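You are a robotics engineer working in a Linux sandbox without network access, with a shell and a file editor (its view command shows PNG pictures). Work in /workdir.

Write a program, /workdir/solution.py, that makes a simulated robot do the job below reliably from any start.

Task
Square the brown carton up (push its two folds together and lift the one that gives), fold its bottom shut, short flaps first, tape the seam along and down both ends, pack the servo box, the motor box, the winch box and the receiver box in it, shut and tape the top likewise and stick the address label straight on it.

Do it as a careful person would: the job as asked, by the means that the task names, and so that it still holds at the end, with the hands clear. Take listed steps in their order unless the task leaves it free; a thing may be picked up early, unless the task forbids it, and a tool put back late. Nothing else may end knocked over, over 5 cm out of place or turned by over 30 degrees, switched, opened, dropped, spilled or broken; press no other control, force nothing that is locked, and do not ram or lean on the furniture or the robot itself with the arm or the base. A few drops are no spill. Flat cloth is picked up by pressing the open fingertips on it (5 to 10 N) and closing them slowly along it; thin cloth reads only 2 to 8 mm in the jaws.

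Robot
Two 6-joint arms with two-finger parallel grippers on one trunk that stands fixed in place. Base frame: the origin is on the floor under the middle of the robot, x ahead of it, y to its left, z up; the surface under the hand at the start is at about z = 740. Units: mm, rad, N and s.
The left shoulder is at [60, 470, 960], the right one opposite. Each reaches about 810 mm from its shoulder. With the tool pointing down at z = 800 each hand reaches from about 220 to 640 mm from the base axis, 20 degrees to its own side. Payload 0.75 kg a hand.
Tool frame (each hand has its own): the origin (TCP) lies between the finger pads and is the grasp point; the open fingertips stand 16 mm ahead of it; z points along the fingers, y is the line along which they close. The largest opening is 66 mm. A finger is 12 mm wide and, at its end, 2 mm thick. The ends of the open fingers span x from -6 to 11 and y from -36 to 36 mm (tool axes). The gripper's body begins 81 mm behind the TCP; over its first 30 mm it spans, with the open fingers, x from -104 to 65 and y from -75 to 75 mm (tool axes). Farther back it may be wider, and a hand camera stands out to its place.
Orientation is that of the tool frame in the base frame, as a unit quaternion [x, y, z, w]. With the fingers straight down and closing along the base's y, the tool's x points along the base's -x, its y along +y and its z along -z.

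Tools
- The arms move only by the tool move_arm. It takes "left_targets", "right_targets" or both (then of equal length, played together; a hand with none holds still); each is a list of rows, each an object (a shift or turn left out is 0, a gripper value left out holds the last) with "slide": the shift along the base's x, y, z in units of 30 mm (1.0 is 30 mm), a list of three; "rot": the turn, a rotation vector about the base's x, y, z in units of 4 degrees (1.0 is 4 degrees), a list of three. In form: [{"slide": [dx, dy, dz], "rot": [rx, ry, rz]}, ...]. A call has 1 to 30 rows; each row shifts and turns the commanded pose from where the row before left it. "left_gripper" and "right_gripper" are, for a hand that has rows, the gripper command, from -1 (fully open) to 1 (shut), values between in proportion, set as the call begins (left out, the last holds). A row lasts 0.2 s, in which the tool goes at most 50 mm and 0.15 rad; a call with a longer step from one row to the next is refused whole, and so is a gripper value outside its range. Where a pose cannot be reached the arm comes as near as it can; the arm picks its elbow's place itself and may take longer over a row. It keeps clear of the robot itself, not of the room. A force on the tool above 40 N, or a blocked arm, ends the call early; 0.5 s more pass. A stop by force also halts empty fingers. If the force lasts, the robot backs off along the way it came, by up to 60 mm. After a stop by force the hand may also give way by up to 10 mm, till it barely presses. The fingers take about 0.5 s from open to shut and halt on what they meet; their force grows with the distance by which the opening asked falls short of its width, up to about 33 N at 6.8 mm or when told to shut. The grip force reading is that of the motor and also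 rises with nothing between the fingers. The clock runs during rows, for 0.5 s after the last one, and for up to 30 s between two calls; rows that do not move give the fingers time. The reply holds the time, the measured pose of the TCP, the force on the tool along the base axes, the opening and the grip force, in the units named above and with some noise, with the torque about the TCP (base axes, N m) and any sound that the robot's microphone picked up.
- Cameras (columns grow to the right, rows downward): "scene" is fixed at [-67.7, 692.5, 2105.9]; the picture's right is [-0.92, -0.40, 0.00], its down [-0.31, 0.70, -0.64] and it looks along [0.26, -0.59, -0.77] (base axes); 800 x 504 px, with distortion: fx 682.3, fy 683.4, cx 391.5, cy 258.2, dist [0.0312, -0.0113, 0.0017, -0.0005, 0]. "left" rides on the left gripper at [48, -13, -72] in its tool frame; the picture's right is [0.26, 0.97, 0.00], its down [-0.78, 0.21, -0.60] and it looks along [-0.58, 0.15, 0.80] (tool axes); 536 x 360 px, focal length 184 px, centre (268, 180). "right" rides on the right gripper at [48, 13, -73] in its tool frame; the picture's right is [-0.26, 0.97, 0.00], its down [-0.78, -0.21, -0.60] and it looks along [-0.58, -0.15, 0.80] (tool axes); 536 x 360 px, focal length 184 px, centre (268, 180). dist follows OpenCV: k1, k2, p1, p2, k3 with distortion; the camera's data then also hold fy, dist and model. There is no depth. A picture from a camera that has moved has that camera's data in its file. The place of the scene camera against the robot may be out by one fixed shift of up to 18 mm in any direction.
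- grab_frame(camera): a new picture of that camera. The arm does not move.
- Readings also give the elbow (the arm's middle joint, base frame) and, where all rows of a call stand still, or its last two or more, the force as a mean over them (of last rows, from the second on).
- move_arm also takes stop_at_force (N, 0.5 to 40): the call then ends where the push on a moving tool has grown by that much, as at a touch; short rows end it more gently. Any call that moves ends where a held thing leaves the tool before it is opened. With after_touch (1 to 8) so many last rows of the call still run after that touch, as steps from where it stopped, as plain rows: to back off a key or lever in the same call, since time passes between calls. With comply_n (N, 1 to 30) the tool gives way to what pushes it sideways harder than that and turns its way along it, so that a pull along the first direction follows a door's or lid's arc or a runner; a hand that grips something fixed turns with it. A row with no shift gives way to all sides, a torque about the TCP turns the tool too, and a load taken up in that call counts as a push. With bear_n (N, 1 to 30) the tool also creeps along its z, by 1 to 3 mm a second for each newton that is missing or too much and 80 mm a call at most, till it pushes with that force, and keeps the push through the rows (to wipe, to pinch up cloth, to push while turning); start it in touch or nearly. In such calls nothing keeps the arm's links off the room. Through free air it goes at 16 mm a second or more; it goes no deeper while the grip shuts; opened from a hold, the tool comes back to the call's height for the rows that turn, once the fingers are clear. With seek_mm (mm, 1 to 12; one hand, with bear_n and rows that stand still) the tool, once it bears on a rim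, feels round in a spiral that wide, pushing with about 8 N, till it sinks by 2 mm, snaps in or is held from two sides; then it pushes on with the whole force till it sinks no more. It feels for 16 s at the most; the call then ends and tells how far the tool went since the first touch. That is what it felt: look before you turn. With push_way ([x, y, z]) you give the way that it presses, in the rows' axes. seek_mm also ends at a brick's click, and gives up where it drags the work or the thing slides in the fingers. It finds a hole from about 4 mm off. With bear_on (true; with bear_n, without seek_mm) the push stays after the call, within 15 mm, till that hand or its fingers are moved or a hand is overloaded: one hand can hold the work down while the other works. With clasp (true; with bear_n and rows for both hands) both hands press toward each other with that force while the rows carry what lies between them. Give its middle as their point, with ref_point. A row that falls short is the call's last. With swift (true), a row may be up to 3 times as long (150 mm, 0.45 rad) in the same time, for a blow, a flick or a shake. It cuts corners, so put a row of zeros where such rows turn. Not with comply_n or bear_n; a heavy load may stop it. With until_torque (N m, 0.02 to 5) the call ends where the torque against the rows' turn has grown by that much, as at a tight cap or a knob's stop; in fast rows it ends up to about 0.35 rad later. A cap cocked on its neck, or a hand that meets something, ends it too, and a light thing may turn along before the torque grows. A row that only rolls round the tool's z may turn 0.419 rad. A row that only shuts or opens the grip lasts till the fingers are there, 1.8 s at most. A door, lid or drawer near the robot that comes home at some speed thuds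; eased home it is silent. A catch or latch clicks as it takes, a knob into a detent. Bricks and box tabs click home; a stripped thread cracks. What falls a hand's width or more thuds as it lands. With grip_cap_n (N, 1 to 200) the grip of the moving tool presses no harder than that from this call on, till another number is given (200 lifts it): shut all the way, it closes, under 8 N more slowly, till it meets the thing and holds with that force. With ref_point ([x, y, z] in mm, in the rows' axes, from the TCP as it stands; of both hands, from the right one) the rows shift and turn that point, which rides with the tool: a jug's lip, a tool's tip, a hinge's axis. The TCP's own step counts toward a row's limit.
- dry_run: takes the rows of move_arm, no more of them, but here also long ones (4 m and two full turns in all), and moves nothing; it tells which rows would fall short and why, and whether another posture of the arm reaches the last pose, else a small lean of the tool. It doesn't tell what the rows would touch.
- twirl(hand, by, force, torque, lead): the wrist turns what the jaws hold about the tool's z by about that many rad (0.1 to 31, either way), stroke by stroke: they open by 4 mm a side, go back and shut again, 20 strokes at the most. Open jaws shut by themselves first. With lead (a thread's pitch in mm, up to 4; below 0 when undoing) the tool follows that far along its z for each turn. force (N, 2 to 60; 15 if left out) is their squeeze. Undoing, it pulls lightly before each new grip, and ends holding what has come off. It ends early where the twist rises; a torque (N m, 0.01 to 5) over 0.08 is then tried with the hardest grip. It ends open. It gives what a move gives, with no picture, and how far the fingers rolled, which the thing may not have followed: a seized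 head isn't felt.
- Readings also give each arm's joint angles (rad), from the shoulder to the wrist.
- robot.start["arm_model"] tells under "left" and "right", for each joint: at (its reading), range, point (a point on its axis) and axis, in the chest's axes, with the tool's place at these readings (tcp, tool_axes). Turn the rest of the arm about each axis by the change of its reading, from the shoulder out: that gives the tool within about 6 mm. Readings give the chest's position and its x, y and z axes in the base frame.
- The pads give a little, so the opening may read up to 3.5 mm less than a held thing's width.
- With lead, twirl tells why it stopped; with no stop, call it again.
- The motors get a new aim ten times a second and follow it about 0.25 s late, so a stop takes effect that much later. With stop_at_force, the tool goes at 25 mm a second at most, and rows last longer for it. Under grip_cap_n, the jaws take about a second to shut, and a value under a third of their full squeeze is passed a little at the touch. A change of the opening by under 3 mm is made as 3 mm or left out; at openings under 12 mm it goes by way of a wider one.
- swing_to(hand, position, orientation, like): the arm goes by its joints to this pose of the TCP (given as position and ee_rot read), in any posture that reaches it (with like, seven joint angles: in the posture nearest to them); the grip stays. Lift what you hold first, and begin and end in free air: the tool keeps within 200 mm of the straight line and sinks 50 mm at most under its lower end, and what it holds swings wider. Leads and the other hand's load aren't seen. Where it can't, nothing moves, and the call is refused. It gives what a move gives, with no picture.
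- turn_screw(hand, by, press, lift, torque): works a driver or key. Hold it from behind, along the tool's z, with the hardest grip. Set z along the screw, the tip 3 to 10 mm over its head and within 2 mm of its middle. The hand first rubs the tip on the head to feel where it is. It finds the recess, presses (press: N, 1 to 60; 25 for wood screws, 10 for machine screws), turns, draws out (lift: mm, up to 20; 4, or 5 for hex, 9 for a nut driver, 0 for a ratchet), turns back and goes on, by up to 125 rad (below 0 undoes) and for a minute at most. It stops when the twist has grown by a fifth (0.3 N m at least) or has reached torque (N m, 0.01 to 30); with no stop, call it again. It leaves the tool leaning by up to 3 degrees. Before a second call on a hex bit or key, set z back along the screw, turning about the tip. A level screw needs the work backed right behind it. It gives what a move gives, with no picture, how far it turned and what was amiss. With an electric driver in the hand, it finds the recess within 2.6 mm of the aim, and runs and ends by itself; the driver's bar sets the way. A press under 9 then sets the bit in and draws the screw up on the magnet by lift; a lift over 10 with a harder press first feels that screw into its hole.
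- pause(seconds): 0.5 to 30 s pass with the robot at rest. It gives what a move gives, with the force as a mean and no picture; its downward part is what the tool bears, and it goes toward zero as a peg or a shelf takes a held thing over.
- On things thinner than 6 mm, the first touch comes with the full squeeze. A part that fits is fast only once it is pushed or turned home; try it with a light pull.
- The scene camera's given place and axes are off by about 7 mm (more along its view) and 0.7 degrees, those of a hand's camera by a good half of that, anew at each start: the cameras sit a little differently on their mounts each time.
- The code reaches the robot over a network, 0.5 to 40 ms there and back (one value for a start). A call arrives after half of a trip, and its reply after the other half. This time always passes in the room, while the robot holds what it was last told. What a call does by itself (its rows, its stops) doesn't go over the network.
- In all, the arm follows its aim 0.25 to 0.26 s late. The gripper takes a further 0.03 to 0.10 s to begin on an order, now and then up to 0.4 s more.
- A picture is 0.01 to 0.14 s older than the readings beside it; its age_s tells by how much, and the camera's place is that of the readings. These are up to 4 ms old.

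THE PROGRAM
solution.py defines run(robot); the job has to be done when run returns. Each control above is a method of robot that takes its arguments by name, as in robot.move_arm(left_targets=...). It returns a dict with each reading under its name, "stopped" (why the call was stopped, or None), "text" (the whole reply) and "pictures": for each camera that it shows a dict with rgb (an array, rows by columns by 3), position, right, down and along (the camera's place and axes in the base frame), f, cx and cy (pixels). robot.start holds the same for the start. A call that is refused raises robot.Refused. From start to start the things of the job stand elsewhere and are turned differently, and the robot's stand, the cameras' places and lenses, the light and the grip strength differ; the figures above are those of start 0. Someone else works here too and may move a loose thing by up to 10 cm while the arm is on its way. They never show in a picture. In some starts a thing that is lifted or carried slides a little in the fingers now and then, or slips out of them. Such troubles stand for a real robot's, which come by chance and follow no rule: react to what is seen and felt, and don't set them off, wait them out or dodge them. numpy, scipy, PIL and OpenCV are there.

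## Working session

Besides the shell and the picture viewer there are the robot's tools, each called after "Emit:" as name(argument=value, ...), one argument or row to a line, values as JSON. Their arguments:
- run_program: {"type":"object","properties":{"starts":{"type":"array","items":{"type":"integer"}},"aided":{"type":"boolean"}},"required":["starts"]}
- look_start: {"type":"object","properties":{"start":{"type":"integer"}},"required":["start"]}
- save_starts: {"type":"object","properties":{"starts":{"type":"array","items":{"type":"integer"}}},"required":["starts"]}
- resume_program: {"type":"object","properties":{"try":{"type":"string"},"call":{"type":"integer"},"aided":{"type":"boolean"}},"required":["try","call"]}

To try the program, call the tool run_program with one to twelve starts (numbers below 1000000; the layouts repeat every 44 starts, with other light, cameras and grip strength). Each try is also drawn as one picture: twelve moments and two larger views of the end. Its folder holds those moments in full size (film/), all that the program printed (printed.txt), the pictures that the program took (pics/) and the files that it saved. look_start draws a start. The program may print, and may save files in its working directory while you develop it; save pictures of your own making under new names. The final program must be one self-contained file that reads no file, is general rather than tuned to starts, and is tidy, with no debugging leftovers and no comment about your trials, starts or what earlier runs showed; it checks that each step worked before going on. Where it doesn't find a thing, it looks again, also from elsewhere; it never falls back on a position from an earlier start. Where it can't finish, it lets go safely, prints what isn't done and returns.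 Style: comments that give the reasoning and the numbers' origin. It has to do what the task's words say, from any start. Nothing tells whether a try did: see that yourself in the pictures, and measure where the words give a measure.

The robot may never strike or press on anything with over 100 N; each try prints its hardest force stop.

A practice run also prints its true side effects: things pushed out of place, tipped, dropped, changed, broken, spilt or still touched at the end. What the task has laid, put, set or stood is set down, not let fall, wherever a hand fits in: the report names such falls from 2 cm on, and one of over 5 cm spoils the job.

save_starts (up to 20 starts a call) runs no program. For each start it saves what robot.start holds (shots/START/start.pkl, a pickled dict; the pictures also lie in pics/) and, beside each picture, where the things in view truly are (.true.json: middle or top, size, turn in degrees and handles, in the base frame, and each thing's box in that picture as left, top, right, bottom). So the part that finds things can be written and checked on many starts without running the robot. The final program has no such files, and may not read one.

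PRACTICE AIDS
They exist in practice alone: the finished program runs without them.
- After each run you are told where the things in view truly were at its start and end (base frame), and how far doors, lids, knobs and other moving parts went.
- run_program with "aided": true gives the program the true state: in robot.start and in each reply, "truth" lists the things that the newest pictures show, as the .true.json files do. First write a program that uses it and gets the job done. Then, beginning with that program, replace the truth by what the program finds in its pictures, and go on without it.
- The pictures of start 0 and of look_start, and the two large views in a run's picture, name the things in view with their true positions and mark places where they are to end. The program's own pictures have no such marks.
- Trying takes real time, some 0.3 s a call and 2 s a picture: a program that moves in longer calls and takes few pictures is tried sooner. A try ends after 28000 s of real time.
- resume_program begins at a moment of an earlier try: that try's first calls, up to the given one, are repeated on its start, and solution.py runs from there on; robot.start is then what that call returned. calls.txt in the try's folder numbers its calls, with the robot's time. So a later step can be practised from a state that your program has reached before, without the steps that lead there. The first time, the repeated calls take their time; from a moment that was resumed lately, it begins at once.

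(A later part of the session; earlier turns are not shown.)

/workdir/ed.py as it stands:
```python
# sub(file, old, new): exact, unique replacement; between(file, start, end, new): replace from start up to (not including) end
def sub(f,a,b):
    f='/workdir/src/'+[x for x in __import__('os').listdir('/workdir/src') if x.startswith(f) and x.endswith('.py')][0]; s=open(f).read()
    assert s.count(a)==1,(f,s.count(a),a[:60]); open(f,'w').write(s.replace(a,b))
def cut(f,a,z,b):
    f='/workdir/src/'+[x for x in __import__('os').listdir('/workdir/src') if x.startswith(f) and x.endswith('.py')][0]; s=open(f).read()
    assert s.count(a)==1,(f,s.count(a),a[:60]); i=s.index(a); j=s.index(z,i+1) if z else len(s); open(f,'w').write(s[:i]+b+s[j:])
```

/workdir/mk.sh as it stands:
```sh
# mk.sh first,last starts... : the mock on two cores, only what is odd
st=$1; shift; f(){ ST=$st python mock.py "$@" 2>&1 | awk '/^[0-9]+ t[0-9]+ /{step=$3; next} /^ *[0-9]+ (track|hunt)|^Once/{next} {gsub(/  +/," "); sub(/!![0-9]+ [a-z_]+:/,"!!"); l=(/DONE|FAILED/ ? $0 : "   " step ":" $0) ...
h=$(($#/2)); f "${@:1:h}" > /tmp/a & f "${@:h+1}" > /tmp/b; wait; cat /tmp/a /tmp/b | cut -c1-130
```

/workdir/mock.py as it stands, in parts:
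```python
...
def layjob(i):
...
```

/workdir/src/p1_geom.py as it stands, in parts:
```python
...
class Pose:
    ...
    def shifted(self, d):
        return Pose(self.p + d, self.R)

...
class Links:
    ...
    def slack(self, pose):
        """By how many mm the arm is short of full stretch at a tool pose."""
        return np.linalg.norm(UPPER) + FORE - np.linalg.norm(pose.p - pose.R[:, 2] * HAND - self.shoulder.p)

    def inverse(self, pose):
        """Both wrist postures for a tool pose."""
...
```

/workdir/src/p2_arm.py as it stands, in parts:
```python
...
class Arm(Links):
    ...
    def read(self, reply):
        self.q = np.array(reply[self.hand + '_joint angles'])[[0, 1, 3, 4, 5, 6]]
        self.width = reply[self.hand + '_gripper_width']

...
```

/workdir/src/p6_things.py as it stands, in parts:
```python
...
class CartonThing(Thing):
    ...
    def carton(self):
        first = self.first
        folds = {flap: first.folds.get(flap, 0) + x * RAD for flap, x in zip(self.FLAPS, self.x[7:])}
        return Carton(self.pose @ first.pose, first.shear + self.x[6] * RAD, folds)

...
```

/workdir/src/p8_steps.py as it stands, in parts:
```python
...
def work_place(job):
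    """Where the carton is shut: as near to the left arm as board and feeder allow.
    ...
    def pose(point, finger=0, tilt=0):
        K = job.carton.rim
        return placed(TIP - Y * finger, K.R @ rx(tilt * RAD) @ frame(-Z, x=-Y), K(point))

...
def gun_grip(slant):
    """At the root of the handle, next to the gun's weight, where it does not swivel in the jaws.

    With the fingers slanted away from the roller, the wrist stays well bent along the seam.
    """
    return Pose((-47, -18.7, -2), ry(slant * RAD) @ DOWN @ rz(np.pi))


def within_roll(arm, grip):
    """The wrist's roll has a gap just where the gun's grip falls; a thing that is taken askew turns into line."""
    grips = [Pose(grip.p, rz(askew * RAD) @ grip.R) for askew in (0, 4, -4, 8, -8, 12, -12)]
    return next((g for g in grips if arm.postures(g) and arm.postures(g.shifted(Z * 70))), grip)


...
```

```bash
cd /workdir; python - <<'E'
import sys; sys.argv=['x']; exec(open('mock.py').read().split("if __name__")[0])
for i in range(20):
    job=layjob(i); g=job.pose('tape gun'); r=job.right
    print(i,I(g.p),round(g.yaw/RAD),'work',I(work_place(job)),'C',I(job.carton.pose.p),round(job.carton.yaw/RAD),[ (s,round(r.slack((g@gun_grip(s)).shifted(Z*60))),[q[[3,4,5]].round(2).tolist() for q in r.inverse(g@gun_grip(s))][0]) for s in (13,)])
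E
```

```text
0 [483,-639,769] 13 work [352,-276] C [350,-270,740] -5 [(13, 137, [-0.16, 1.06, 2.58])]
1 [412,-565,769] 20 work [352,-165] C [395,-148,740] 0 [(13, 226, [-0.19, 0.85, 2.61])]
2 [504,-545,769] 0 work [395,-160] C [435,-172,740] 2 [(13, 150, [-0.05, 1.06, 2.96])]
3 [387,-449,769] 9 work [352,-140] C [362,-75,740] -7 [(13, 272, [-0.05, 0.79, 3.03])]
4 [452,-504,769] 20 work [352,-140] C [363,-127,740] 1 [(13, 201, [-0.13, 0.92, 2.76])]
5 [381,-616,769] 7 work [352,-213] C [395,-198,740] 0 [(13, 239, [-0.17, 0.83, 2.67])]
6 [593,-460,769] 16 work [432,-140] C [437,-89,740] 4 [(13, 66, [-0.07, 1.3, 2.88])]
7 [522,-550,769] -6 work [436,-165] C [442,-161,740] -3 [(13, 133, [-0.03, 1.11, 3.05])]
8 [579,-566,769] 8 work [431,-155] C [459,-171,740] -5 [(13, 70, [-0.08, 1.29, 2.82])]
9 [511,-553,769] 22 work [395,-160] C [419,-178,740] 6 [(13, 135, [-0.14, 1.07, 2.63])]
10 [446,-609,769] 16 work [352,-205] C [374,-205,740] -6 [(13, 182, [-0.17, 0.95, 2.59])]
11 [504,-470,769] -4 work [438,-140] C [462,-116,740] 5 [(13, 161, [0.01, 1.04, -3.12])]
12 [467,-569,769] 15 work [388,-160] C [417,-164,740] 1 [(13, 175, [-0.14, 0.97, 2.68])]
13 [484,-502,769] 14 work [442,-140] C [481,-128,740] 4 [(13, 172, [-0.09, 1.0, 2.84])]
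14 [505,-459,769] 18 work [378,-140] C [419,-85,740] 9 [(13, 153, [-0.09, 1.05, 2.86])]
15 [499,-551,769] 17 work [379,-165] C [408,-183,740] -8 [(13, 148, [-0.13, 1.04, 2.7])]
16 [450,-474,769] 22 work [352,-140] C [395,-48,740] 0 [(13, 206, [-0.12, 0.91, 2.79])]
17 [501,-616,769] 8 work [439,-211] C [465,-215,740] 11 [(13, 131, [-0.12, 1.09, 2.72])]
18 [515,-553,769] 10 work [437,-170] C [495,-148,740] 0 [(13, 134, [-0.1, 1.09, 2.8])]
19 [529,-590,769] 10 work [438,-216] C [448,-236,740] 1 [(13, 112, [-0.11, 1.15, 2.74])]
```

```bash
cd /workdir; python - <<'E'
from ed import *
sub('p8',"for askew in (0, 4, -4, 8, -8, 12, -12)]","for askew in sorted(range(-16, 17, 2), key=abs)]")
E
bash mk.sh 0,2 11 6 8 13 | grep -v "room"
```

```text
11 DONE 132 calls 334 s; cpu 4
6 DONE 132 calls 333 s; cpu 4
8 DONE 132 calls 333 s; cpu 3
   draw_square: !! Trouble('the right arm has no posture for its next step') line [220]
13 FAILED square it up, shut and tape its bottom one of its steps fails again and again
```

Emit:
run_program(
  starts=[0,9,17,11],
  aided=true,
)

```text
start 0: the program ran to its end; ended at 1243 s after 1134 calls; force stops 0; side effects: none; picture: runs/096_start0/film.png
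truly, at the start (base frame, mm): brown carton middle [350.0, -270.0, 742.0], turned -95.0 degrees; servo box middle [294.0, 46.0, 765.0], turned -92.0 degrees; brown carton inside top [306.0, -266.0, 828.0], turned -95.0 degrees; motor box middle [291.0, -54.0, 769.0], turned -92.0 degrees; winch box middle [388.0, 42.0, 767.0], turned -92.0 degrees; receiver box middle [385.0, -58.0, 761.0], turned -92.0 degrees; address label middle [529.0, -4.0, 815.0], turned -90.0 degrees; brown carton back top flap middle [429.0, -447.0, 752.0], turned to 0.0 degrees (shut 90.0, open 0.0); brown carton back wall middle [335.0, -439.0, 752.0], turned to 178.0 degrees (shut 90.0, open 0.0); brown carton front top flap middle [444.0, -278.0, 742.0], turned to 0.0 degrees (shut 90.0, open 0.0); brown carton left top flap middle [443.0, -243.0, 749.0], turned to 0.0 degrees (shut 90.0, open 0.0); brown carton left wall middle [353.0, -235.0, 749.0], turned to 2.0 degrees (shut 90.0, open 0.0); goods board middle [339.0, -6.0, 744.0], turned -92.0 degrees; brown carton back bottom flap middle [242.0, -431.0, 752.0], turned to 0.0 degrees (shut 90.0, open 0.0); brown carton front bottom flap middle [257.0, -262.0, 742.0], turned to 0.0 degrees (shut 90.0, open 0.0); leaflet middle [723.0, -315.0, 873.0], turned -91.0 degrees
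truly, at the end (base frame, mm): brown carton middle [304.0, -343.0, 876.0], turned -38.0 degrees; servo box middle [294.0, 46.0, 765.0], turned -92.0 degrees; brown carton inside top [357.0, -275.0, 921.0], turned -38.0 degrees; motor box middle [289.0, -42.0, 769.0], turned -86.0 degrees; winch box middle [388.0, 42.0, 767.0], turned -92.0 degrees; receiver box middle [380.0, -45.0, 761.0], turned -92.0 degrees; address label middle [529.0, -4.0, 815.0], turned -90.0 degrees; brown carton left bottom flap middle [296.0, -228.0, 924.0], turned to 88.3 degrees (shut 90.0, open 0.0); brown carton left wall middle [262.0, -201.0, 876.0], turned to 88.8 degrees (shut 90.0, open 0.0); brown carton back bottom flap middle [392.0, -235.0, 953.0], turned to 52.8 degrees (shut 90.0, open 0.0); brown carton front bottom flap middle [325.0, -316.0, 953.0], turned to 52.7 degrees (shut 90.0, open 0.0); brown carton left top flap middle [262.0, -201.0, 786.0], turned to 0.6 degrees (shut 90.0, open 0.0); brown carton back wall middle [413.0, -208.0, 876.0], turned to 91.2 degrees (shut 90.0, open 0.0); brown carton right bottom flap middle [421.0, -323.0, 924.0], turned to 88.3 degrees (shut 90.0, open 0.0); brown carton back top flap middle [410.0, -212.0, 783.0], turned to 6.0 degrees (shut 90.0, open 0.0); brown carton front top flap middle [304.0, -344.0, 783.0], turned to -1.0 degrees (shut 90.0, open 0.0)
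truly, parts that move: brown carton back top flap turns from 90 (shut) to 0 (open) degrees: 0 at the start, 0 to 6.7 on the way, 6 at the end; brown carton back wall turns from 90 (shut) to 0 (open) degrees: 178 at the start, 45 to 178 on the way, 91.2 at the end; brown carton front top flap turns from 90 (shut) to 0 (open) degrees: 0 at the start, -2.1 to 1.5 on the way, -1 at the end; brown carton left top flap turns from 90 (shut) to 0 (open) degrees: 0 at the start, -0.3 to 2.7 on the way, 0.6 at the end; brown carton left wall turns from 90 (shut) to 0 (open) degrees: 2 at the start, 2 to 135 on the way, 88.8 at the end; brown carton back bottom flap turns from 90 (shut) to 0 (open) degrees: 0 at the start, -16.1 to 90.3 on the way, 52.8 at the end; brown carton front bottom flap turns from 90 (shut) to 0 (open) degrees: 0 at the start, -11.7 to 90.3 on the way, 52.7 at the end; brown carton left bottom flap turns from 90 (shut) to 0 (open) degrees: 0 at the start, -45.4 to 99.7 on the way, 88.3 at the end
FAILED Trouble('one of its steps fails again and again')

start 9: the program ran to its end; ended at 1483 s after 1257 calls; force stops 1, the hardest at 40 N; side effects: none; picture: runs/096_start9/film.png
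truly, at the start (base frame, mm): servo box middle [343.0, 157.0, 765.0], turned -90.0 degrees; brown carton inside top [400.0, -148.0, 828.0], turned -90.0 degrees; motor box middle [343.0, 57.0, 769.0], turned -90.0 degrees; winch box middle [437.0, 157.0, 767.0], turned -90.0 degrees; receiver box middle [437.0, 57.0, 761.0], turned -90.0 degrees; address label middle [569.0, 82.0, 815.0], turned -90.0 degrees; goods board middle [390.0, 107.0, 744.0], turned -90.0 degrees; brown carton left bottom flap middle [355.0, -113.0, 749.0], turned to 0.0 degrees (shut 90.0, open 0.0); brown carton left wall middle [445.0, -113.0, 749.0], turned to 2.0 degrees (shut 90.0, open 0.0); label feeder middle [595.0, 82.0, 777.0], turned -90.0 degrees; brown carton front bottom flap middle [351.0, -148.0, 742.0], turned to 0.0 degrees (shut 90.0, open 0.0); brown carton left top flap middle [535.0, -113.0, 749.0], turned to 0.0 degrees (shut 90.0, open 0.0); brown carton front top flap middle [539.0, -148.0, 742.0], turned to 0.0 degrees (shut 90.0, open 0.0); brown carton back bottom flap middle [351.0, -318.0, 752.0], turned to 0.0 degrees (shut 90.0, open 0.0); brown carton right bottom flap middle [355.0, -353.0, 745.0], turned to -0.0 degrees (shut 90.0, open 0.0); brown carton back wall middle [445.0, -318.0, 752.0], turned to 178.0 degrees (shut 90.0, open 0.0)
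truly, at the end (base frame, mm): brown carton middle [326.0, -213.0, 876.0], turned -39.0 degrees; servo box middle [343.0, 157.0, 765.0], turned -90.0 degrees; brown carton inside top [380.0, -145.0, 921.0], turned -39.0 degrees; motor box middle [343.0, 58.0, 769.0], turned -89.0 degrees; winch box middle [437.0, 157.0, 767.0], turned -90.0 degrees; address label middle [569.0, 82.0, 815.0], turned -90.0 degrees; brown carton left bottom flap middle [319.0, -96.0, 925.0], turned to 87.5 degrees (shut 90.0, open 0.0); red tape gun middle [461.0, -550.0, 769.0], turned 10.0 degrees; brown carton front bottom flap middle [347.0, -186.0, 953.0], turned to 52.4 degrees (shut 90.0, open 0.0); brown carton back bottom flap middle [413.0, -104.0, 953.0], turned to 52.3 degrees (shut 90.0, open 0.0); brown carton back wall middle [434.0, -78.0, 876.0], turned to 90.1 degrees (shut 90.0, open 0.0); brown carton right bottom flap middle [441.0, -195.0, 925.0], turned to 87.5 degrees (shut 90.0, open 0.0); brown carton front top flap middle [325.0, -214.0, 783.0], turned to -1.0 degrees (shut 90.0, open 0.0); brown carton right wall middle [475.0, -221.0, 876.0], turned to 89.9 degrees (shut 90.0, open 0.0); brown carton right top flap middle [475.0, -222.0, 786.0], turned to 0.1 degrees (shut 90.0, open 0.0); goods board middle [390.0, 107.0, 744.0], turned -90.0 degrees
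truly, parts that move: brown carton left bottom flap turns from 90 (shut) to 0 (open) degrees: 0 at the start, -45.5 to 97.3 on the way, 87.5 at the end; brown carton left wall turns from 90 (shut) to 0 (open) degrees: 2 at the start, 2 to 135 on the way, 89 at the end; brown carton front bottom flap turns from 90 (shut) to 0 (open) degrees: 0 at the start, -10.1 to 90.3 on the way, 52.4 at the end; brown carton left top flap turns from 90 (shut) to 0 (open) degrees: 0 at the start, -0.9 to 0.1 on the way, -0.3 at the end; brown carton front top flap turns from 90 (shut) to 0 (open) degrees: 0 at the start, -4.3 to 3.9 on the way, -1 at the end; brown carton back bottom flap turns from 90 (shut) to 0 (open) degrees: 0 at the start, -14.3 to 90.3 on the way, 52.3 at the end; brown carton right bottom flap turns from 90 (shut) to 0 (open) degrees: -0 at the start, -0.7 to 106.8 on the way, 87.5 at the end; brown carton back wall turns from 90 (shut) to 0 (open) degrees: 178 at the start, 45 to 178 on the way, 90.1 at the end
FAILED Trouble('one of its steps fails again and again')

start 17: the program ran to its end; ended at 1174 s after 720 calls; force stops 1, the hardest at 43 N; side effects: none; picture: runs/096_start17/film.png
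truly, at the start (base frame, mm): brown carton middle [465.0, -215.0, 742.0], turned -79.0 degrees; servo box middle [389.0, 111.0, 765.0], turned -93.0 degrees; brown carton inside top [421.0, -224.0, 828.0], turned -79.0 degrees; motor box middle [384.0, 11.0, 769.0], turned -93.0 degrees; winch box middle [483.0, 106.0, 767.0], turned -93.0 degrees; receiver box middle [478.0, 7.0, 761.0], turned -93.0 degrees; address label middle [619.0, 32.0, 815.0], turned -90.0 degrees; brown carton back bottom flap middle [406.0, -400.0, 752.0], turned to 0.0 degrees (shut 90.0, open 0.0); brown carton front bottom flap middle [373.0, -233.0, 742.0], turned to 0.0 degrees (shut 90.0, open 0.0); brown carton left bottom flap middle [370.0, -198.0, 749.0], turned to 0.0 degrees (shut 90.0, open 0.0); goods board middle [434.0, 59.0, 744.0], turned -93.0 degrees; brown carton back wall middle [498.0, -382.0, 752.0], turned to 178.0 degrees (shut 90.0, open 0.0); brown carton left wall middle [458.0, -181.0, 749.0], turned to 2.0 degrees (shut 90.0, open 0.0); brown carton back top flap middle [590.0, -364.0, 752.0], turned to 0.0 degrees (shut 90.0, open 0.0); brown carton front top flap middle [557.0, -197.0, 742.0], turned to 0.0 degrees (shut 90.0, open 0.0); brown carton left top flap middle [546.0, -163.0, 749.0], turned to 0.0 degrees (shut 90.0, open 0.0)
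truly, at the end (base frame, mm): brown carton middle [627.0, -247.0, 792.0], turned -95.0 degrees; servo box middle [389.0, 111.0, 765.0], turned -93.0 degrees; brown carton inside top [540.0, -240.0, 748.0], turned -95.0 degrees; motor box middle [386.0, 8.0, 769.0], turned -95.0 degrees; winch box middle [483.0, 106.0, 767.0], turned -93.0 degrees; receiver box middle [478.0, 7.0, 761.0], turned -93.0 degrees; address label middle [619.0, 32.0, 815.0], turned -90.0 degrees; brown carton right top flap middle [530.0, -356.0, 882.0], turned to 11.6 degrees (shut 90.0, open 0.0); brown carton back top flap middle [454.0, -239.0, 886.0], turned to 1.3 degrees (shut 90.0, open 0.0); brown carton front top flap middle [627.0, -248.0, 886.0], turned to -1.1 degrees (shut 90.0, open 0.0); brown carton left top flap middle [550.0, -122.0, 882.0], turned to 0.0 degrees (shut 90.0, open 0.0); brown carton right wall middle [529.0, -364.0, 792.0], turned to 87.8 degrees (shut 90.0, open 0.0); brown carton back wall middle [453.0, -239.0, 793.0], turned to 92.2 degrees (shut 90.0, open 0.0); brown carton right bottom flap middle [532.0, -321.0, 746.0], turned to 89.7 degrees (shut 90.0, open 0.0); brown carton back bottom flap middle [496.0, -242.0, 742.0], turned to 90.0 degrees (shut 90.0, open 0.0); brown carton left wall middle [550.0, -122.0, 792.0], turned to 87.8 degrees (shut 90.0, open 0.0)
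truly, parts that move: brown carton back bottom flap turns from 90 (shut) to 0 (open) degrees: 0 at the start, -17 to 90.3 on the way, 90 at the end; brown carton front bottom flap turns from 90 (shut) to 0 (open) degrees: 0 at the start, -1.2 to 90.3 on the way, 90 at the end; brown carton left bottom flap turns from 90 (shut) to 0 (open) degrees: 0 at the start, -42.2 to 98.9 on the way, 89.8 at the end; brown carton back wall turns from 90 (shut) to 0 (open) degrees: 178 at the start, 45 to 178 on the way, 92.2 at the end; brown carton left wall turns from 90 (shut) to 0 (open) degrees: 2 at the start, 2 to 118.6 on the way, 87.8 at the end; brown carton back top flap turns from 90 (shut) to 0 (open) degrees: 0 at the start, -1.7 to 3.7 on the way, 1.3 at the end; brown carton front top flap turns from 90 (shut) to 0 (open) degrees: 0 at the start, -5.2 to 2.3 on the way, -1.1 at the end; brown carton left top flap turns from 90 (shut) to 0 (open) degrees: 0 at the start, 0 to 0 on the way, 0 at the end
FAILED Trouble('one of its steps fails again and again')

start 11: the program ran to its end; ended at 1362 s after 1084 calls; force stops 11, the hardest at 52 N; side effects: none; picture: runs/096_start11/film.png
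truly, at the start (base frame, mm): brown carton middle [462.0, -116.0, 742.0], turned -85.0 degrees; servo box middle [384.0, 214.0, 765.0], turned -87.0 degrees; brown carton inside top [418.0, -120.0, 828.0], turned -85.0 degrees; motor box middle [388.0, 114.0, 769.0], turned -87.0 degrees; winch box middle [478.0, 219.0, 767.0], turned -87.0 degrees; receiver box middle [482.0, 119.0, 761.0], turned -87.0 degrees; address label middle [630.0, 165.0, 815.0], turned -97.0 degrees; brown carton left bottom flap middle [369.0, -89.0, 749.0], turned to 0.0 degrees (shut 90.0, open 0.0); brown carton front bottom flap middle [368.0, -125.0, 742.0], turned to 0.0 degrees (shut 90.0, open 0.0); brown carton left wall middle [459.0, -81.0, 749.0], turned to 2.0 degrees (shut 90.0, open 0.0); brown carton back bottom flap middle [383.0, -294.0, 752.0], turned to 0.0 degrees (shut 90.0, open 0.0); brown carton back wall middle [477.0, -286.0, 752.0], turned to 178.0 degrees (shut 90.0, open 0.0); brown carton left top flap middle [549.0, -74.0, 749.0], turned to 0.0 degrees (shut 90.0, open 0.0); brown carton front top flap middle [555.0, -108.0, 742.0], turned to 0.0 degrees (shut 90.0, open 0.0); brown carton back top flap middle [570.0, -278.0, 752.0], turned to 0.0 degrees (shut 90.0, open 0.0); goods board middle [433.0, 166.0, 744.0], turned -87.0 degrees
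truly, at the end (base frame, mm): brown carton middle [442.0, -123.0, 792.0], turned -5.0 degrees; winch box middle [378.0, -56.0, 758.0], turned -91.0 degrees; receiver box middle [482.0, 119.0, 761.0], turned -87.0 degrees; address label middle [630.0, 165.0, 815.0], turned -97.0 degrees; brown carton front top flap middle [442.0, -119.0, 886.0], turned to -5.3 degrees (shut 90.0, open 0.0); brown carton left top flap middle [314.0, -198.0, 882.0], turned to 0.1 degrees (shut 90.0, open 0.0); brown carton left wall middle [314.0, -198.0, 792.0], turned to 88.7 degrees (shut 90.0, open 0.0); brown carton right top flap middle [549.0, -221.0, 882.0], turned to 11.0 degrees (shut 90.0, open 0.0); goods board middle [433.0, 166.0, 744.0], turned -87.0 degrees; brown carton back top flap middle [429.0, -295.0, 886.0], turned to 1.1 degrees (shut 90.0, open 0.0); brown carton right wall middle [557.0, -221.0, 792.0], turned to 88.7 degrees (shut 90.0, open 0.0); brown carton back wall middle [429.0, -296.0, 793.0], turned to 91.3 degrees (shut 90.0, open 0.0); label feeder middle [656.0, 161.0, 777.0], turned -97.0 degrees
truly, parts that move: brown carton left bottom flap turns from 90 (shut) to 0 (open) degrees: 0 at the start, -44.2 to 94.4 on the way, 89.7 at the end; brown carton front bottom flap turns from 90 (shut) to 0 (open) degrees: 0 at the start, -1.5 to 90.3 on the way, 90 at the end; brown carton left wall turns from 90 (shut) to 0 (open) degrees: 2 at the start, 2 to 135 on the way, 88.7 at the end; brown carton back bottom flap turns from 90 (shut) to 0 (open) degrees: 0 at the start, -14.8 to 90.3 on the way, 89.9 at the end; brown carton back wall turns from 90 (shut) to 0 (open) degrees: 178 at the start, 45 to 178 on the way, 91.3 at the end; brown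 carton left top flap turns from 90 (shut) to 0 (open) degrees: 0 at the start, 0 to 0.3 on the way, 0.1 at the end; brown carton front top flap turns from 90 (shut) to 0 (open) degrees: 0 at the start, -17.3 to 2.9 on the way, -5.3 at the end; brown carton back top flap turns from 90 (shut) to 0 (open) degrees: 0 at the start, -1.4 to 2.9 on the way, 1.1 at the end
FAILED Trouble('one of its steps fails again and again')
```

```bash
cd /workdir; python lg.py 096/0 40 420 | cut -c1-150 | head -120
```

```text
##### 096_start0
41 crack_carton 20 0; 62 open_carton
 88 slr 351/95%/1.7 l[339,-344,823] y-4 W72 | err[-2,-7,-2] y-2 W0
88 tip_up bottom [352,-294]
 107 hunt receiver slr 62/84%/2.1 [380,-44,761] y-1 | err[-1,0,0] y1 0s
== 107 stage 1
110 shift_carton [352,-274]; 123 square_up [352,-274]; 123 draw_square [352,-274]; 144 crease_short
     left room 7 (-62, 55, 180) slack 13 q5 0.5
159 square_up [352,-274]; 159 draw_square [352,-274]
     left room 15 (-53, 45, 78) slack 7 q5 0.9
 180 slr 271/74%/1.8! b[345,-282,876] y55 W85 lb-23 bb-11 rb41 | err[-1,-1,1] y-1 W1
 180 hunt slr 272/75%/1.5! b[344,-282,876] y55 W84 lb-22 bb-11 rb41 | err[-1,-1,1] y0 W1 2s
180 crease_short
     left room 8 (-59, 55, 180) slack 6 q5 0.5
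195 shift_carton [352,-274]; 210 fold_shorts
     left room 6 (-66, 55, 90) slack 31 q5 0.5
223 fold_first_long
     peek 224 b[348,-268,876] y47 W88 lb98 bt7 bb-5 rb105
     peek 230 b[348,-268,876] y47 W88 lb98 bt6 bb-5 rb104
     peek 232 b[348,-268,876] y47 W88 lb98 bt6 bb-5 rb104
     peek 234 b[348,-268,876] y47 W88 lb98 bt7 bb-7 rb104
     peek 236 b[348,-269,878] y48 W88 lb100 bt6 bb34 rb104
     peek 238 b[347,-271,879] y48 W88 lb82 bt6 bb33 rb88
     peek 240 b[347,-273,878] y51 W88 lb87 bt6 bb63 rb89
244 fold_second_long
     peek 245 b[347,-273,878] y51 W88 lb87 bt6 bb63 rb89
     peek 252 b[356,-270,876] y52 W88 fb39 lb88 bt6 bb65 rb89
     peek 254 b[356,-270,876] y52 W88 fb81 lb89 bt6 bb65 rb89
     peek 256 b[355,-271,876] y52 W89 fb90 lb90 bt6 bb65 rb90
263 hold_seam
     peek 264 b[355,-270,876] y52 W89 fb90 lb90 bt6 bb37 rb90
     peek 270 b[356,-269,876] y52 W89 fb90 lb90 bt6 bb81 rb90
     peek 272 b[356,-269,876] y52 W89 fb90 lb90 bt6 bb90 rb90
     peek 274 b[354,-271,876] y52 W89 fb90 lb90 bt4 bb90 rb90
278 take_gun; 296 put_back tape gun; 312 take_gun; 329 put_back tape gun; 343 take_gun
Once more, as the right arm has no posture for its next step.
360 put_back tape gun; 378 fold_first_long
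     peek 379 b[357,-270,876] y52 W89 fb53 lb88 bt5 bb53 rb88
     peek 385 b[357,-270,876] y52 W89 fb53 lb88 bt5 bb53 rb88
     peek 387 b[357,-271,876] y52 W89 fb53 lb88 bt5 bb52 rb88
     peek 389 b[358,-268,878] y53 W89 fb53 lb88 bt6 bb53 rb88
     peek 391 b[357,-267,878] y53 W89 fb53 lb88 bt6 bb52 rb88
     peek 393 b[355,-273,877] y52 W90 fb52 lb88 bt6 bb67 rb88
397 fold_second_long
     peek 398 b[354,-274,877] y52 W90 fb52 lb88 bt6 bb67 rb88
     peek 407 b[358,-271,876] y53 W89 fb66 lb89 bt6 bb68 rb89
     peek 409 b[358,-272,876] y53 W89 fb83 lb89 bt6 bb68 rb89
     peek 411 b[358,-272,876] y53 W89 fb90 lb90 bt6 bb68 rb90
418 hold_seam
     peek 419 b[358,-270,876] y53 W90 fb90 lb90 bt6 bb53 rb90
```

```bash
cd /workdir; python lg.py 096/0 274 360 -a | cut -c1-170 | head -24; python lg.py 096/9 40 600 | grep -v peek | cut -c1-170 | head -40; cat t4.py
```

```text
##### 096_start0
 278 slr 291/95%/1.4 b[354,-269,876] y52 W89 fb88 lb85 bb89 rb86 | err[-2,1,-1] y0 W0
278 take_gun
 283 gun slr 211/91%/1.4 [423,-651,769] y14 | err[0,1,0] y1
 295 gun slr 177/93%/1.8 [423,-652,849] y14 held[52,-19,17][0,-21,0] | err[0,2,1] y1
296 put_back tape gun
 298 gun sr 134/93%/2.3 [420,-652,969] y13 held[52,-19,20][0,-25,0] | err[0,0,0] y0
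 305 gun slr 200/92%/1.9 [424,-650,875] y13 held[43,-19,41][0,-51,0] | err[0,1,0] y0
312 take_gun
 318 gun slr 226/93%/1.3 [426,-653,769] y13 | err[-1,1,0] y1
 328 gun slr 183/92%/1.7 [424,-653,847] y13 held[52,-19,18][0,-21,0] | err[0,1,-1] y1
329 put_back tape gun
 331 gun sr 148/95%/2.2 [423,-653,969] y13 held[52,-19,21][0,-26,0] | err[0,1,0] y0
 338 gun slr 201/94%/1.8 [424,-651,877] y14 held[43,-19,41][0,-50,0] | err[0,1,-1] y1
343 take_gun
 349 gun slr 224/93%/1.3 [425,-653,769] y13 | err[-1,1,0] y1
 359 gun slr 178/94%/1.7 [426,-654,851] y13 held[51,-19,17][0,-20,0] | err[0,1,0] y1
Once more, as the right arm has no posture for its next step.
360 put_back tape gun
##### 096_start9
 41 gun sr 146/38%/2.6! [497,-540,769] y11 | err[32,13,0] y1
 41 hunt gun sr 143/97%/0.9 [467,-547,769] y11 | err[2,6,0] y1 0s
 41 gun sr 141/97%/1.8 [466,-547,769] y10 | err[1,6,0] y0
gauge [4,3,0] bo maxerr 3
== 41 stage 0
43 crack_carton 20 0
>>55 stopped in row 20 (right hand): the force on the tool passed its limit at 40 N (the readings ar L[1,-1,0] R[4,2,3]
60 crack_carton 23 0; 79 open_carton
 103 hunt receiver slr 47/98%/2.3 [407,82,761] y1 | err[-1,0,0] y-1 0s
103 tip_up bottom [397,-180]
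 125 slr 383/90%/1.7 b[391,-184,876] y9 W74 | err[-13,4,-3] y-7 W0 T[-1. -0.1 0.1]
== 125 stage 1
 128 slr 383/90%/1.7 b[391,-185,876] y9 W75 | err[-14,4,-3] y-7 W1 T[-1. -0.1 0.1]
128 shift_carton [397,-160]; 144 square_up [397,-160]; 144 draw_square [397,-160]; 164 crease_short; 179 square_up [397,-160]; 179 draw_square [397,-160]
 201 slr 334/81%/1.3 b[395,-166,876] y51 W85 lb-19 bb-7 rb47 | err[-2,-1,1] y1 W0 bt=15
201 crease_short
 207 slr 314/91%/1.3 b[395,-166,876] y51 W85 lb-21 rb46 | err[-2,-1,1] y0 W1 bt=15
215 fold_shorts; 231 fold_first_long
250 fold_second_long
270 hold_seam
286 take_gun; 300 put_back tape gun
 307 gun sr 249/92%/2.2 [467,-545,891] y11 held[42,-19,44][0,-51,0] | err[2,0,-5] y1
312 take_gun; 327 put_back tape gun
 335 gun sr 221/94%/2.3 [467,-546,887] y11 held[39,-19,44][0,-51,0] | err[1,1,-5] y1
340 take_gun
Once more, as the wrist would come straight along the seam.
353 put_back tape gun
 360 gun sr 229/93%/2.3 [467,-548,888] y10 held[38,-19,44][0,-51,0] | err[1,1,-5] y0
369 fold_first_long
 389 slr 145/86%/2.2 b[395,-162,876] y52 W90 fb53 lb90 bb89 rb82 | err[0,-3,-1] y0 W0 bb=67
389 fold_second_long
 395 slr 225/91%/1.3 b[395,-161,876] y52 W90 fb52 lb90 bb89 rb83 | err[-1,-2,-1] y0 W0 bb=67
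407 hold_seam
424 take_gun; 437 put_back tape gun
 444 gun sr 235/93%/2.3 [467,-547,892] y10 held[42,-19,44][0,-50,0] | err[1,0,-5] y0
449 take_gun; 462 put_back tape gun; 481 take_gun
Once more, as the wrist would come straight along the seam.
494 put_back tape gun
 496 gun sr 216/71%/2.4! [461,-553,961] y8 held[45,-18,35][0,-37,1] | err[2,0,1] y0
import sys; sys.path.insert(0,'src'); from lib import *
A=Arm('right'); end,top=136,14.5
def path(K,slant):
    H=(GUN_GRIP@Pose(R=np.eye(3)))
    H=Pose(GUN_GRIP.p, ry(-slant*RAD)@GUN_GRIP.R)
    g=lambda a,x,z: placed(ROLLER,K.R@ry(a*RAD)@rx(np.pi/2),K([x,0,z]))@H
    return [g(130,end+45,-66),g(130,end,-66),g(130,end,top),g(86,118,top),g(86,-122,top),g(70,-128,top),g(45,-140,top),g(30,-139,-2),g(30,-end,-41),g(64,-end,-41),g(55,-end-25,-41),g(55,-end-40,40),g(75,-end-40,110)]
print('z.x',(ry(-10*RAD)@GUN_GRIP.R)[0,2])
for up in ('bottom','top'):
  for yaw in (40,52,62):
    for slant in (-15,-5,5,15,30):
        s=f'{up[0]} yaw{yaw} sl{slant:3d}:'
        for C in [(352,-140),(352,-200),(352,-260),(380,-260),(440,-140),(440,-230)]:
            K=Carton.standing(C,yaw*RAD,up).rim; P=between(path(K,slant),7); best=None
            for q in A.inverse(P[0]):
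                tr=[q]
                for p in P[1:]: tr.append(A.follow(p,tr[-1]))
                tr=np.array(tr); room=min(joint_room(t) for t in tr)
                if best is None or room>best[0]: best=(room,np.abs(tr[:,4]).min(),tr[:,0].max(),min(map(A.slack,P)))
            s+=' | %5.2f %.2f %.2f %3.0f'%best
        print(s)
```

```bash
cd /workdir; python lg.py 096/17 40 800 | grep -v peek | cut -c1-190 | head -70; python lg.py 096/11 40 1100 | grep -v peek | cut -c1-190 | head -100
```

```text
##### 096_start17
41 crack_carton 20 0; 65 open_carton; 94 tip_up bottom [441,-229]
== 114 stage 1
117 shift_carton [441,-205]; 132 square_up [441,-205]; 132 draw_square [441,-205]; 150 crease_short; 165 fold_shorts; 186 fold_first_long
207 fold_second_long
225 hold_seam
242 take_gun; 257 run_tape
>>270 rr 277 r
>>278 stopped in row 1 (right hand): the arm was blocked L[-3,8,0] R[-1,-2,0]
>>287 rr 288 rr 289 r 291 r 294 r 295 r 296 rr 297 r 298 r 300 rr
>>300 stopped in row 17 (right hand): the arm was blocked L[0,-1,1] R[0,4,0]
!!300 run_tape: Trouble('the right hand was stopped or lost its hold') line [534, 515]
Once more, as the right hand was stopped or lost its hold.
>>301 r
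301 put_back tape gun
 303 gun sr 194/59%/2.2! [322,-103,1149] y-40 held[46,-18,-13][0,15,0] | err[-1,-3,3] y-11
>>304 snap
322 tape_holds; 334 slide_shut [441,-205]; 351 tape_holds
 357 l 115/66%/2.2! b[445,-201,876] y54 W88 fb88 lb91 bb89 rb86 | err[-2,-1,-1] y0 W1
361 hold_seam
379 take_gun; 396 run_tape
 404 gun sl 101/67%/2.6! [697,-384,934] y147 held[51,-18,-6][0,6,1] | err[0,-4,-2] y4
>>408 r 415 rrrr 424 rrr 431 rr 432 snap
444 put_back tape gun
 446 gun sr 53/9%/8.5! [312,-108,1186] y-35 held[51,-18,-6][0,6,1] | err[4,-6,6] y-12
464 tape_holds; 474 hold_seam
487 take_gun; 505 run_tape
 514 gun sl 90/63%/3.0! [697,-384,934] y148 held[47,-18,-10][0,13,0] | err[0,-4,-1] y4
>>520 rr 528 rrr 535 snap
556 put_back tape gun
 558 gun sr 47/2%/9.5! [312,-105,1186] y-35 held[47,-18,-10][0,13,0] | err[3,-7,5] y-20
579 tape_holds
== 591 stage 2
594 slide_shut [476,-211]
 613 slr 330/81%/1.3 b[468,-207,876] y12 W88 fb89 lb91 bb89 rb85 | err[-1,3,-1] y-3 W0
613 lay_down [491,-211]
>>642 stopped in row 1 (right hand): the force on the tool passed its limit at 43 N (the readings are L[1,-3,2] R[-2,0,1]
!!642 lay_down: Trouble('the right hand was stopped or lost its hold') line [651]
Once more, as the right hand was stopped or lost its hold.
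 648 slr 349/9%/3.4! b[468,-205,876] y12 W88 fb89 lb91 bb90 rb85 | err[9,30,34] y13 W0 rt=12 T[ 0.6 -0. -0.8]
 648 hunt slr 284/24%/2.2! b[468,-205,876] y12 W88 fb89 lb91 bb90 rb85 | err[9,30,34] y13 W0 rt=12 T[ 0.6 -0. -0.8] 0s
 648 slr 349/9%/3.4! b[468,-205,876] y12 W88 fb89 lb91 bb90 rb85 | err[9,30,34] y13 W0 rt=12 T[ 0.6 -0. -0.8]
 651 slrr 500/12%/2.5! b[468,-205,876] y12 W88 fb89 lb91 bb90 rb85 | err[-73,37,83] y17 W0 rt=12 T[ 1. -0. 0.]
 651 hunt slrr 428/19%/1.9! b[468,-205,876] y12 W88 fb89 lb91 bb90 rb85 | err[-73,37,83] y17 W0 rt=12 T[ 1. -0. 0.] 0s
 651 slrr 469/7%/3.2! b[468,-205,876] y12 W88 fb89 lb91 bb90 rb85 | err[-73,37,83] y17 W0 rt=12 T[ 1. -0. 0.]
 654 hunt slrrl 578/16%/1.9! b[468,-205,876] y12 W88 fb89 lb91 bb90 rb85 | err[-73,37,83] y17 W0 rt=12 T[ 1. -0. 0.] 1s
 654 slrrl 602/7%/2.7! b[468,-205,876] y12 W88 fb89 lb91 bb90 rb85 | err[-73,37,83] y17 W0 rt=12 T[ 1. -0. 0.]
 656 slrrlr 720/7%/2.5! b[468,-205,876] y12 W88 fb89 lb91 bb90 rb85 | err[-73,37,83] y17 W0 rt=12 T[1. 0. 0.]
 656 hunt slrrlr 657/41%/1.0! b[468,-205,876] y12 W88 fb89 lb91 bb90 rb85 | err[-73,37,83] y17 W0 rt=12 T[1. 0. 0.] 1s
 656 slrrlr 721/7%/2.4! b[468,-205,876] y12 W88 fb89 lb91 bb90 rb85 | err[-73,37,83] y17 W0 rt=12 T[1. 0. 0.]
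 658 slrrlrl 813/6%/2.1! b[468,-205,876] y12 W88 fb89 lb91 bb90 rb85 | err[-73,37,83] y17 W0 rt=12 T[ 1. -0. 0.]
 658 hunt slrrlrl 718/44%/0.9! b[468,-205,876] y12 W88 fb89 lb91 bb90 rb85 | err[-73,37,83] y17 W0 rt=12 T[ 1. -0. 0.] 1s
 658 slrrlrl 812/6%/2.0! b[468,-205,876] y12 W88 fb89 lb91 bb90 rb85 | err[-73,37,83] y17 W0 rt=12 T[ 1. -0. 0.]
 660 hunt slrrlrlr 836/46%/0.9! b[468,-205,876] y12 W88 fb89 lb91 bb90 rb85 | err[-73,37,83] y17 W0 rt=12 T[ 1. -0. 0.] 2s
 660 slrrlrlr 966/6%/1.9! b[468,-205,876] y12 W88 fb89 lb91 bb90 rb85 | err[-73,37,83] y17 W0 rt=12 T[ 1. -0. 0.]
 662 hunt slrrlrlrl 944/51%/0.9! b[468,-205,876] y12 W88 fb89 lb91 bb90 rb85 | err[-73,37,83] y17 W0 rt=12 T[ 1. -0. 0.] 2s
 662 slrrlrlrl 1088/7%/1.8! b[468,-205,876] y12 W88 fb89 lb91 bb90 rb85 | err[-73,37,83] y17 W0 rt=12 T[ 1. -0. 0.]
Once more, as the carton is not to be seen.
 665 hunt slr 374/52%/1.2! b[468,-205,876] y12 W88 fb89 lb91 bb90 rb85 | err[-73,37,83] y17 W0 rt=12 T[ 1. -0. 0.] 0s
 665 slr 430/8%/3.0! b[468,-205,876] y12 W88 fb89 lb91 bb90 rb85 | err[-73,37,83] y17 W0 rt=12 T[ 1. -0. 0.]
 667 hunt slrr 499/57%/1.0! b[468,-205,876] y12 W88 fb89 lb91 bb90 rb85 | err[-73,37,83] y17 W0 rt=12 T[ 1. -0. 0.] 1s
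 667 slrr 560/11%/2.3! b[468,-205,876] y12 W88 fb89 lb91 bb90 rb85 | err[-73,37,83] y17 W0 rt=12 T[ 1. -0. 0.]
 669 hunt slrrl 594/59%/1.0! b[468,-205,876] y12 W88 fb89 lb91 bb90 rb85 | err[-73,37,83] y17 W0 rt=12 T[ 1. -0. 0.] 1s
 669 slrrl 671/7%/2.1! b[468,-205,876] y12 W88 fb89 lb91 bb90 rb85 | err[-73,37,83] y17 W0 rt=12 T[ 1. -0. 0.]
 671 slrrlr 789/7%/2.0! b[468,-205,876] y12 W88 fb89 lb91 bb90 rb85 | err[-73,37,83] y17 W0 rt=12 T[1. 0. 0.]
 671 hunt slrrlr 691/60%/0.9! b[468,-205,876] y12 W88 fb89 lb91 bb90 rb85 | err[-73,37,83] y17 W0 rt=12 T[1. 0. 0.] 1s
 671 slrrlr 793/6%/2.0! b[468,-205,876] y12 W88 fb89 lb91 bb90 rb85 | err[-73,37,83] y17 W0 rt=12 T[1. 0. 0.]
 673 slrrlrl 889/7%/1.8! b[468,-205,876] y12 W88 fb89 lb91 bb90 rb85 | err[-73,37,83] y17 W0 rt=12 T[ 1. -0. 0.]
 673 hunt slrrlrl 793/62%/0.7! b[544,-244,876] y-6 W91 fb90 lb91 bb87 rb85 | err[3,-1,83] y-1 W3 rt=12 T[ 1. -0. 0.] 1s
 673 slrrlrl 891/62%/1.0! b[544,-244,876] y-6 W92 fb55 lb91 bb88 rb85 | err[3,-1,83] y-1 W4 rt=12 T[ 1. -0. 0.]
##### 096_start11
41 crack_carton 20 0
>>55 stopped in row 22 (right hand): the arm was blocked (hand on something outside) L[-3,3,2] R[-1,-1,2]
60 crack_carton 23 0
>>76 stopped in row 3 (left hand): the force on the tool passed its limit at 40 N (the readings are  L[2,-4,-1] R[2,0,-1]
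83 crack_carton 23 -3
>>95 stopped in row 3 (left hand): the force on the tool passed its limit at 40 N (the readings are  L[-3,3,1] R[-3,1,-2]
102 crack_carton 26 3
>>114 stopped in row 3 (left hand): the force on the tool passed its limit at 40 N (the readings are  L[-4,5,1] R[-2,0,0]
121 crack_carton 20 0
>>135 stopped in row 22 (right hand): the arm was blocked (hand on something outside) L[3,-3,3] R[1,0,1]
140 crack_carton 23 0; 158 open_carton
 184 slr 267/92%/2.0 l[477,-210,825] y6 W77 | err[-1,-7,-2] y-3 W0
184 tip_up bottom [437,-140]
     right room 15 (23, 64, -82) slack 13 q5 0.6
 204 slr 299/92%/2.0 b[433,-147,876] y10 W77 rb-5 | err[-12,8,-3] y-6 W0 T[-1. -0.1 0.1]
== 204 stage 1
 207 slr 300/89%/2.1 b[433,-148,876] y10 W78 rb-6 | err[-13,8,-3] y-6 W1 T[-1. -0.1 0.1]
207 shift_carton [437,-140]; 221 square_up [437,-140]; 221 draw_square [437,-140]
     right room 15 (-168, 4, 154) slack 8 q5 2.0
241 crease_short; 256 fold_shorts; 272 fold_first_long
295 fold_second_long
315 hold_seam
332 take_gun; 346 put_back tape gun; 360 take_gun; 374 put_back tape gun
>>383 stopped in row 6 (right hand): the held thing left the tool L[-3,2,19] R[1,0,0]
  !!383 put_back: Trouble('the right arm met something on its way') line [472]
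Once more, as the right arm met something on its way.
 388 hunt gun slr 92/95%/1.5 [502,-522,769] y51 | err[-5,0,0] y0 0s
388 fold_first_long
410 fold_second_long
430 hold_seam
446 take_gun; 459 put_back tape gun; 473 take_gun; 491 run_tape
 501 sl 187/94%/2.1 b[438,-137,876] y52 W93 fb92 lb90 bb86 rb84 | err[0,-2,-1] y-2 W4
 501 gun sl 58/64%/3.2! [699,-307,939] y109 held[46,-18,23][0,-30,0] | err[2,-4,0] y-0
>>502 stopped in row 10 (right hand): the force on the tool passed its limit at 40 N (the readings ar L[-2,5,2] R[-21,1,-5]
!!502 run_tape: Trouble('the right hand was stopped or lost its hold') line [519]
Once more, as the right hand was stopped or lost its hold.
503 put_back tape gun
 505 gun sr 177/71%/2.4! [652,-307,1020] y146 held[49,-19,24][0,-30,0] | err[2,-2,-2] y1
>>506 stopped in row 5 (right hand): the force on the tool passed its limit at 40 N (the readings are L[-2,3,2] R[-19,1,-7]
  !!506 put_back: Trouble('the right arm met something on its way') line [472]
507 put_back tape gun
 509 gun sr 181/69%/2.7! [680,-340,1083] y143 held[49,-18,23][0,-27,0] | err[4,-2,-3] y11
>>510 stopped in row 29 (right hand): the arm was blocked L[-1,3,0] R[-9,1,-4]
  !!510 put_back: Trouble('the right arm met something on its way') line [472]
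511 put_back tape gun
>>522 stopped in row 22 (right hand): the arm was blocked L[-2,5,0] R[-2,0,-2]
  !!522 put_back: Trouble('the right arm met something on its way') line [472]
527 fold_first_long
548 fold_second_long
     right room -41 (67, 45, -90) slack 283 q5 -0.6
  !!550 fold_second_long: Trouble('the right hand has no room for its next step') line [378]
Once more, as the right hand has no room for its next step.
 556 hunt gun slr 157/93%/0.9 [663,-537,769] y31 | err[-1,-1,0] y-1 0s
556 slide_shut [437,-140]; 573 fold_first_long
592 fold_second_long
610 hold_seam
626 take_gun; 643 put_back tape gun; 656 take_gun; 670 run_tape
 678 gun sl 67/67%/3.1! [683,-329,934] y139 held[50,-18,5][0,-7,0] | err[1,-3,-2] y-0
>>680 rr 688 rrrr 696 rr 704 rr 705 snap
719 put_back tape gun
 721 gun sr 173/78%/2.3 [305,-41,1180] y-44 held[53,-16,6][0,-6,4] | err[3,1,0] y-5
739 tape_holds
 748 gun slr 49/86%/4.7! [509,-509,769] y16
 750 gun slrr 154/86%/1.7 [510,-509,769] y15 | err[-5,1,0] y-1
== 750 stage 2
753 slide_shut [472,-115]; 772 lay_down [487,-115]
 805 slr 237/93%/1.5 l[498,-115,827] y0 W88 fb90 lb90 bb90 rb85 | err[3,5,-1] y1 W0 rt=11
805 tip_up top [437,-205]
== 823 stage 3
 825 servo sr 23/100%/4.4! [383,213,765] y3 | err[2,1,0] y0
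828 pack_box servo box
     left room -6 (-90, 45, 0) slack 132 q5 0.5
  !!838 pack_box: Trouble('the left hand has no room for its next step') line [766, 743]
Once more, as the left hand has no room for its next step.
840 put_back servo box
 843 servo slr 53/49%/4.3! [382,214,944] y3 held[3,0,3] | err[2,0,0] y-0
 858 hunt motor slr 59/86%/2.2 [383,118,769] y2 | err[1,2,0] y0 0s
858 pack_box servo box; 880 pack_box servo box
== 908 stage 4
911 pack_box motor box; 935 pack_box motor box
     right room 5 (174, 15, -180) slack 81 q5 1.7
 969 motor slr 29/100%/2.8 [385,-198,773] y-97 | err[1,2,6] y0
== 969 stage 5
971 pack_box winch box
 999 winch slr 44/59%/3.5! [376,-57,769] y0 | err[1,1,11] y1
 999 hunt winch slr 29/97%/3.0 [376,-58,758] y-1 | err[1,0,0] y0 0s
999 pack_box winch box
     right room 6 (-91, 24, 0) slack 20 q5 1.7
>>1012 stopped in row 2 (right hand): the force on the tool passed its limit at 46 N (the readings are L[-1,0,1] R[-11,-14,25]
  !!1013 pack_box: Trouble('the winch box is not in the jaws') line [764, 739]
Once more, as the winch box is not in the jaws.
1018 pack_box winch box
>>1028 stopped in row 2 (right hand): the force on the tool passed its limit at 52 N (the readings are L[-1,-1,0] R[-7,-10,1]
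  !!1029 pack_box: Trouble('the winch box is not in the jaws') line [764, 739]
Once more, as the winch box is not in the jaws.
1033 pack_box winch box
>>1041 stopped in row 6 (right hand): the force on the tool passed its limit at 43 N (the readings are L[0,1,0] R[3,5,3]
  !!1042 pack_box: Trouble('the winch box is not in the jaws') line [764, 739]
Once more, as the winch box is not in the jaws.
```

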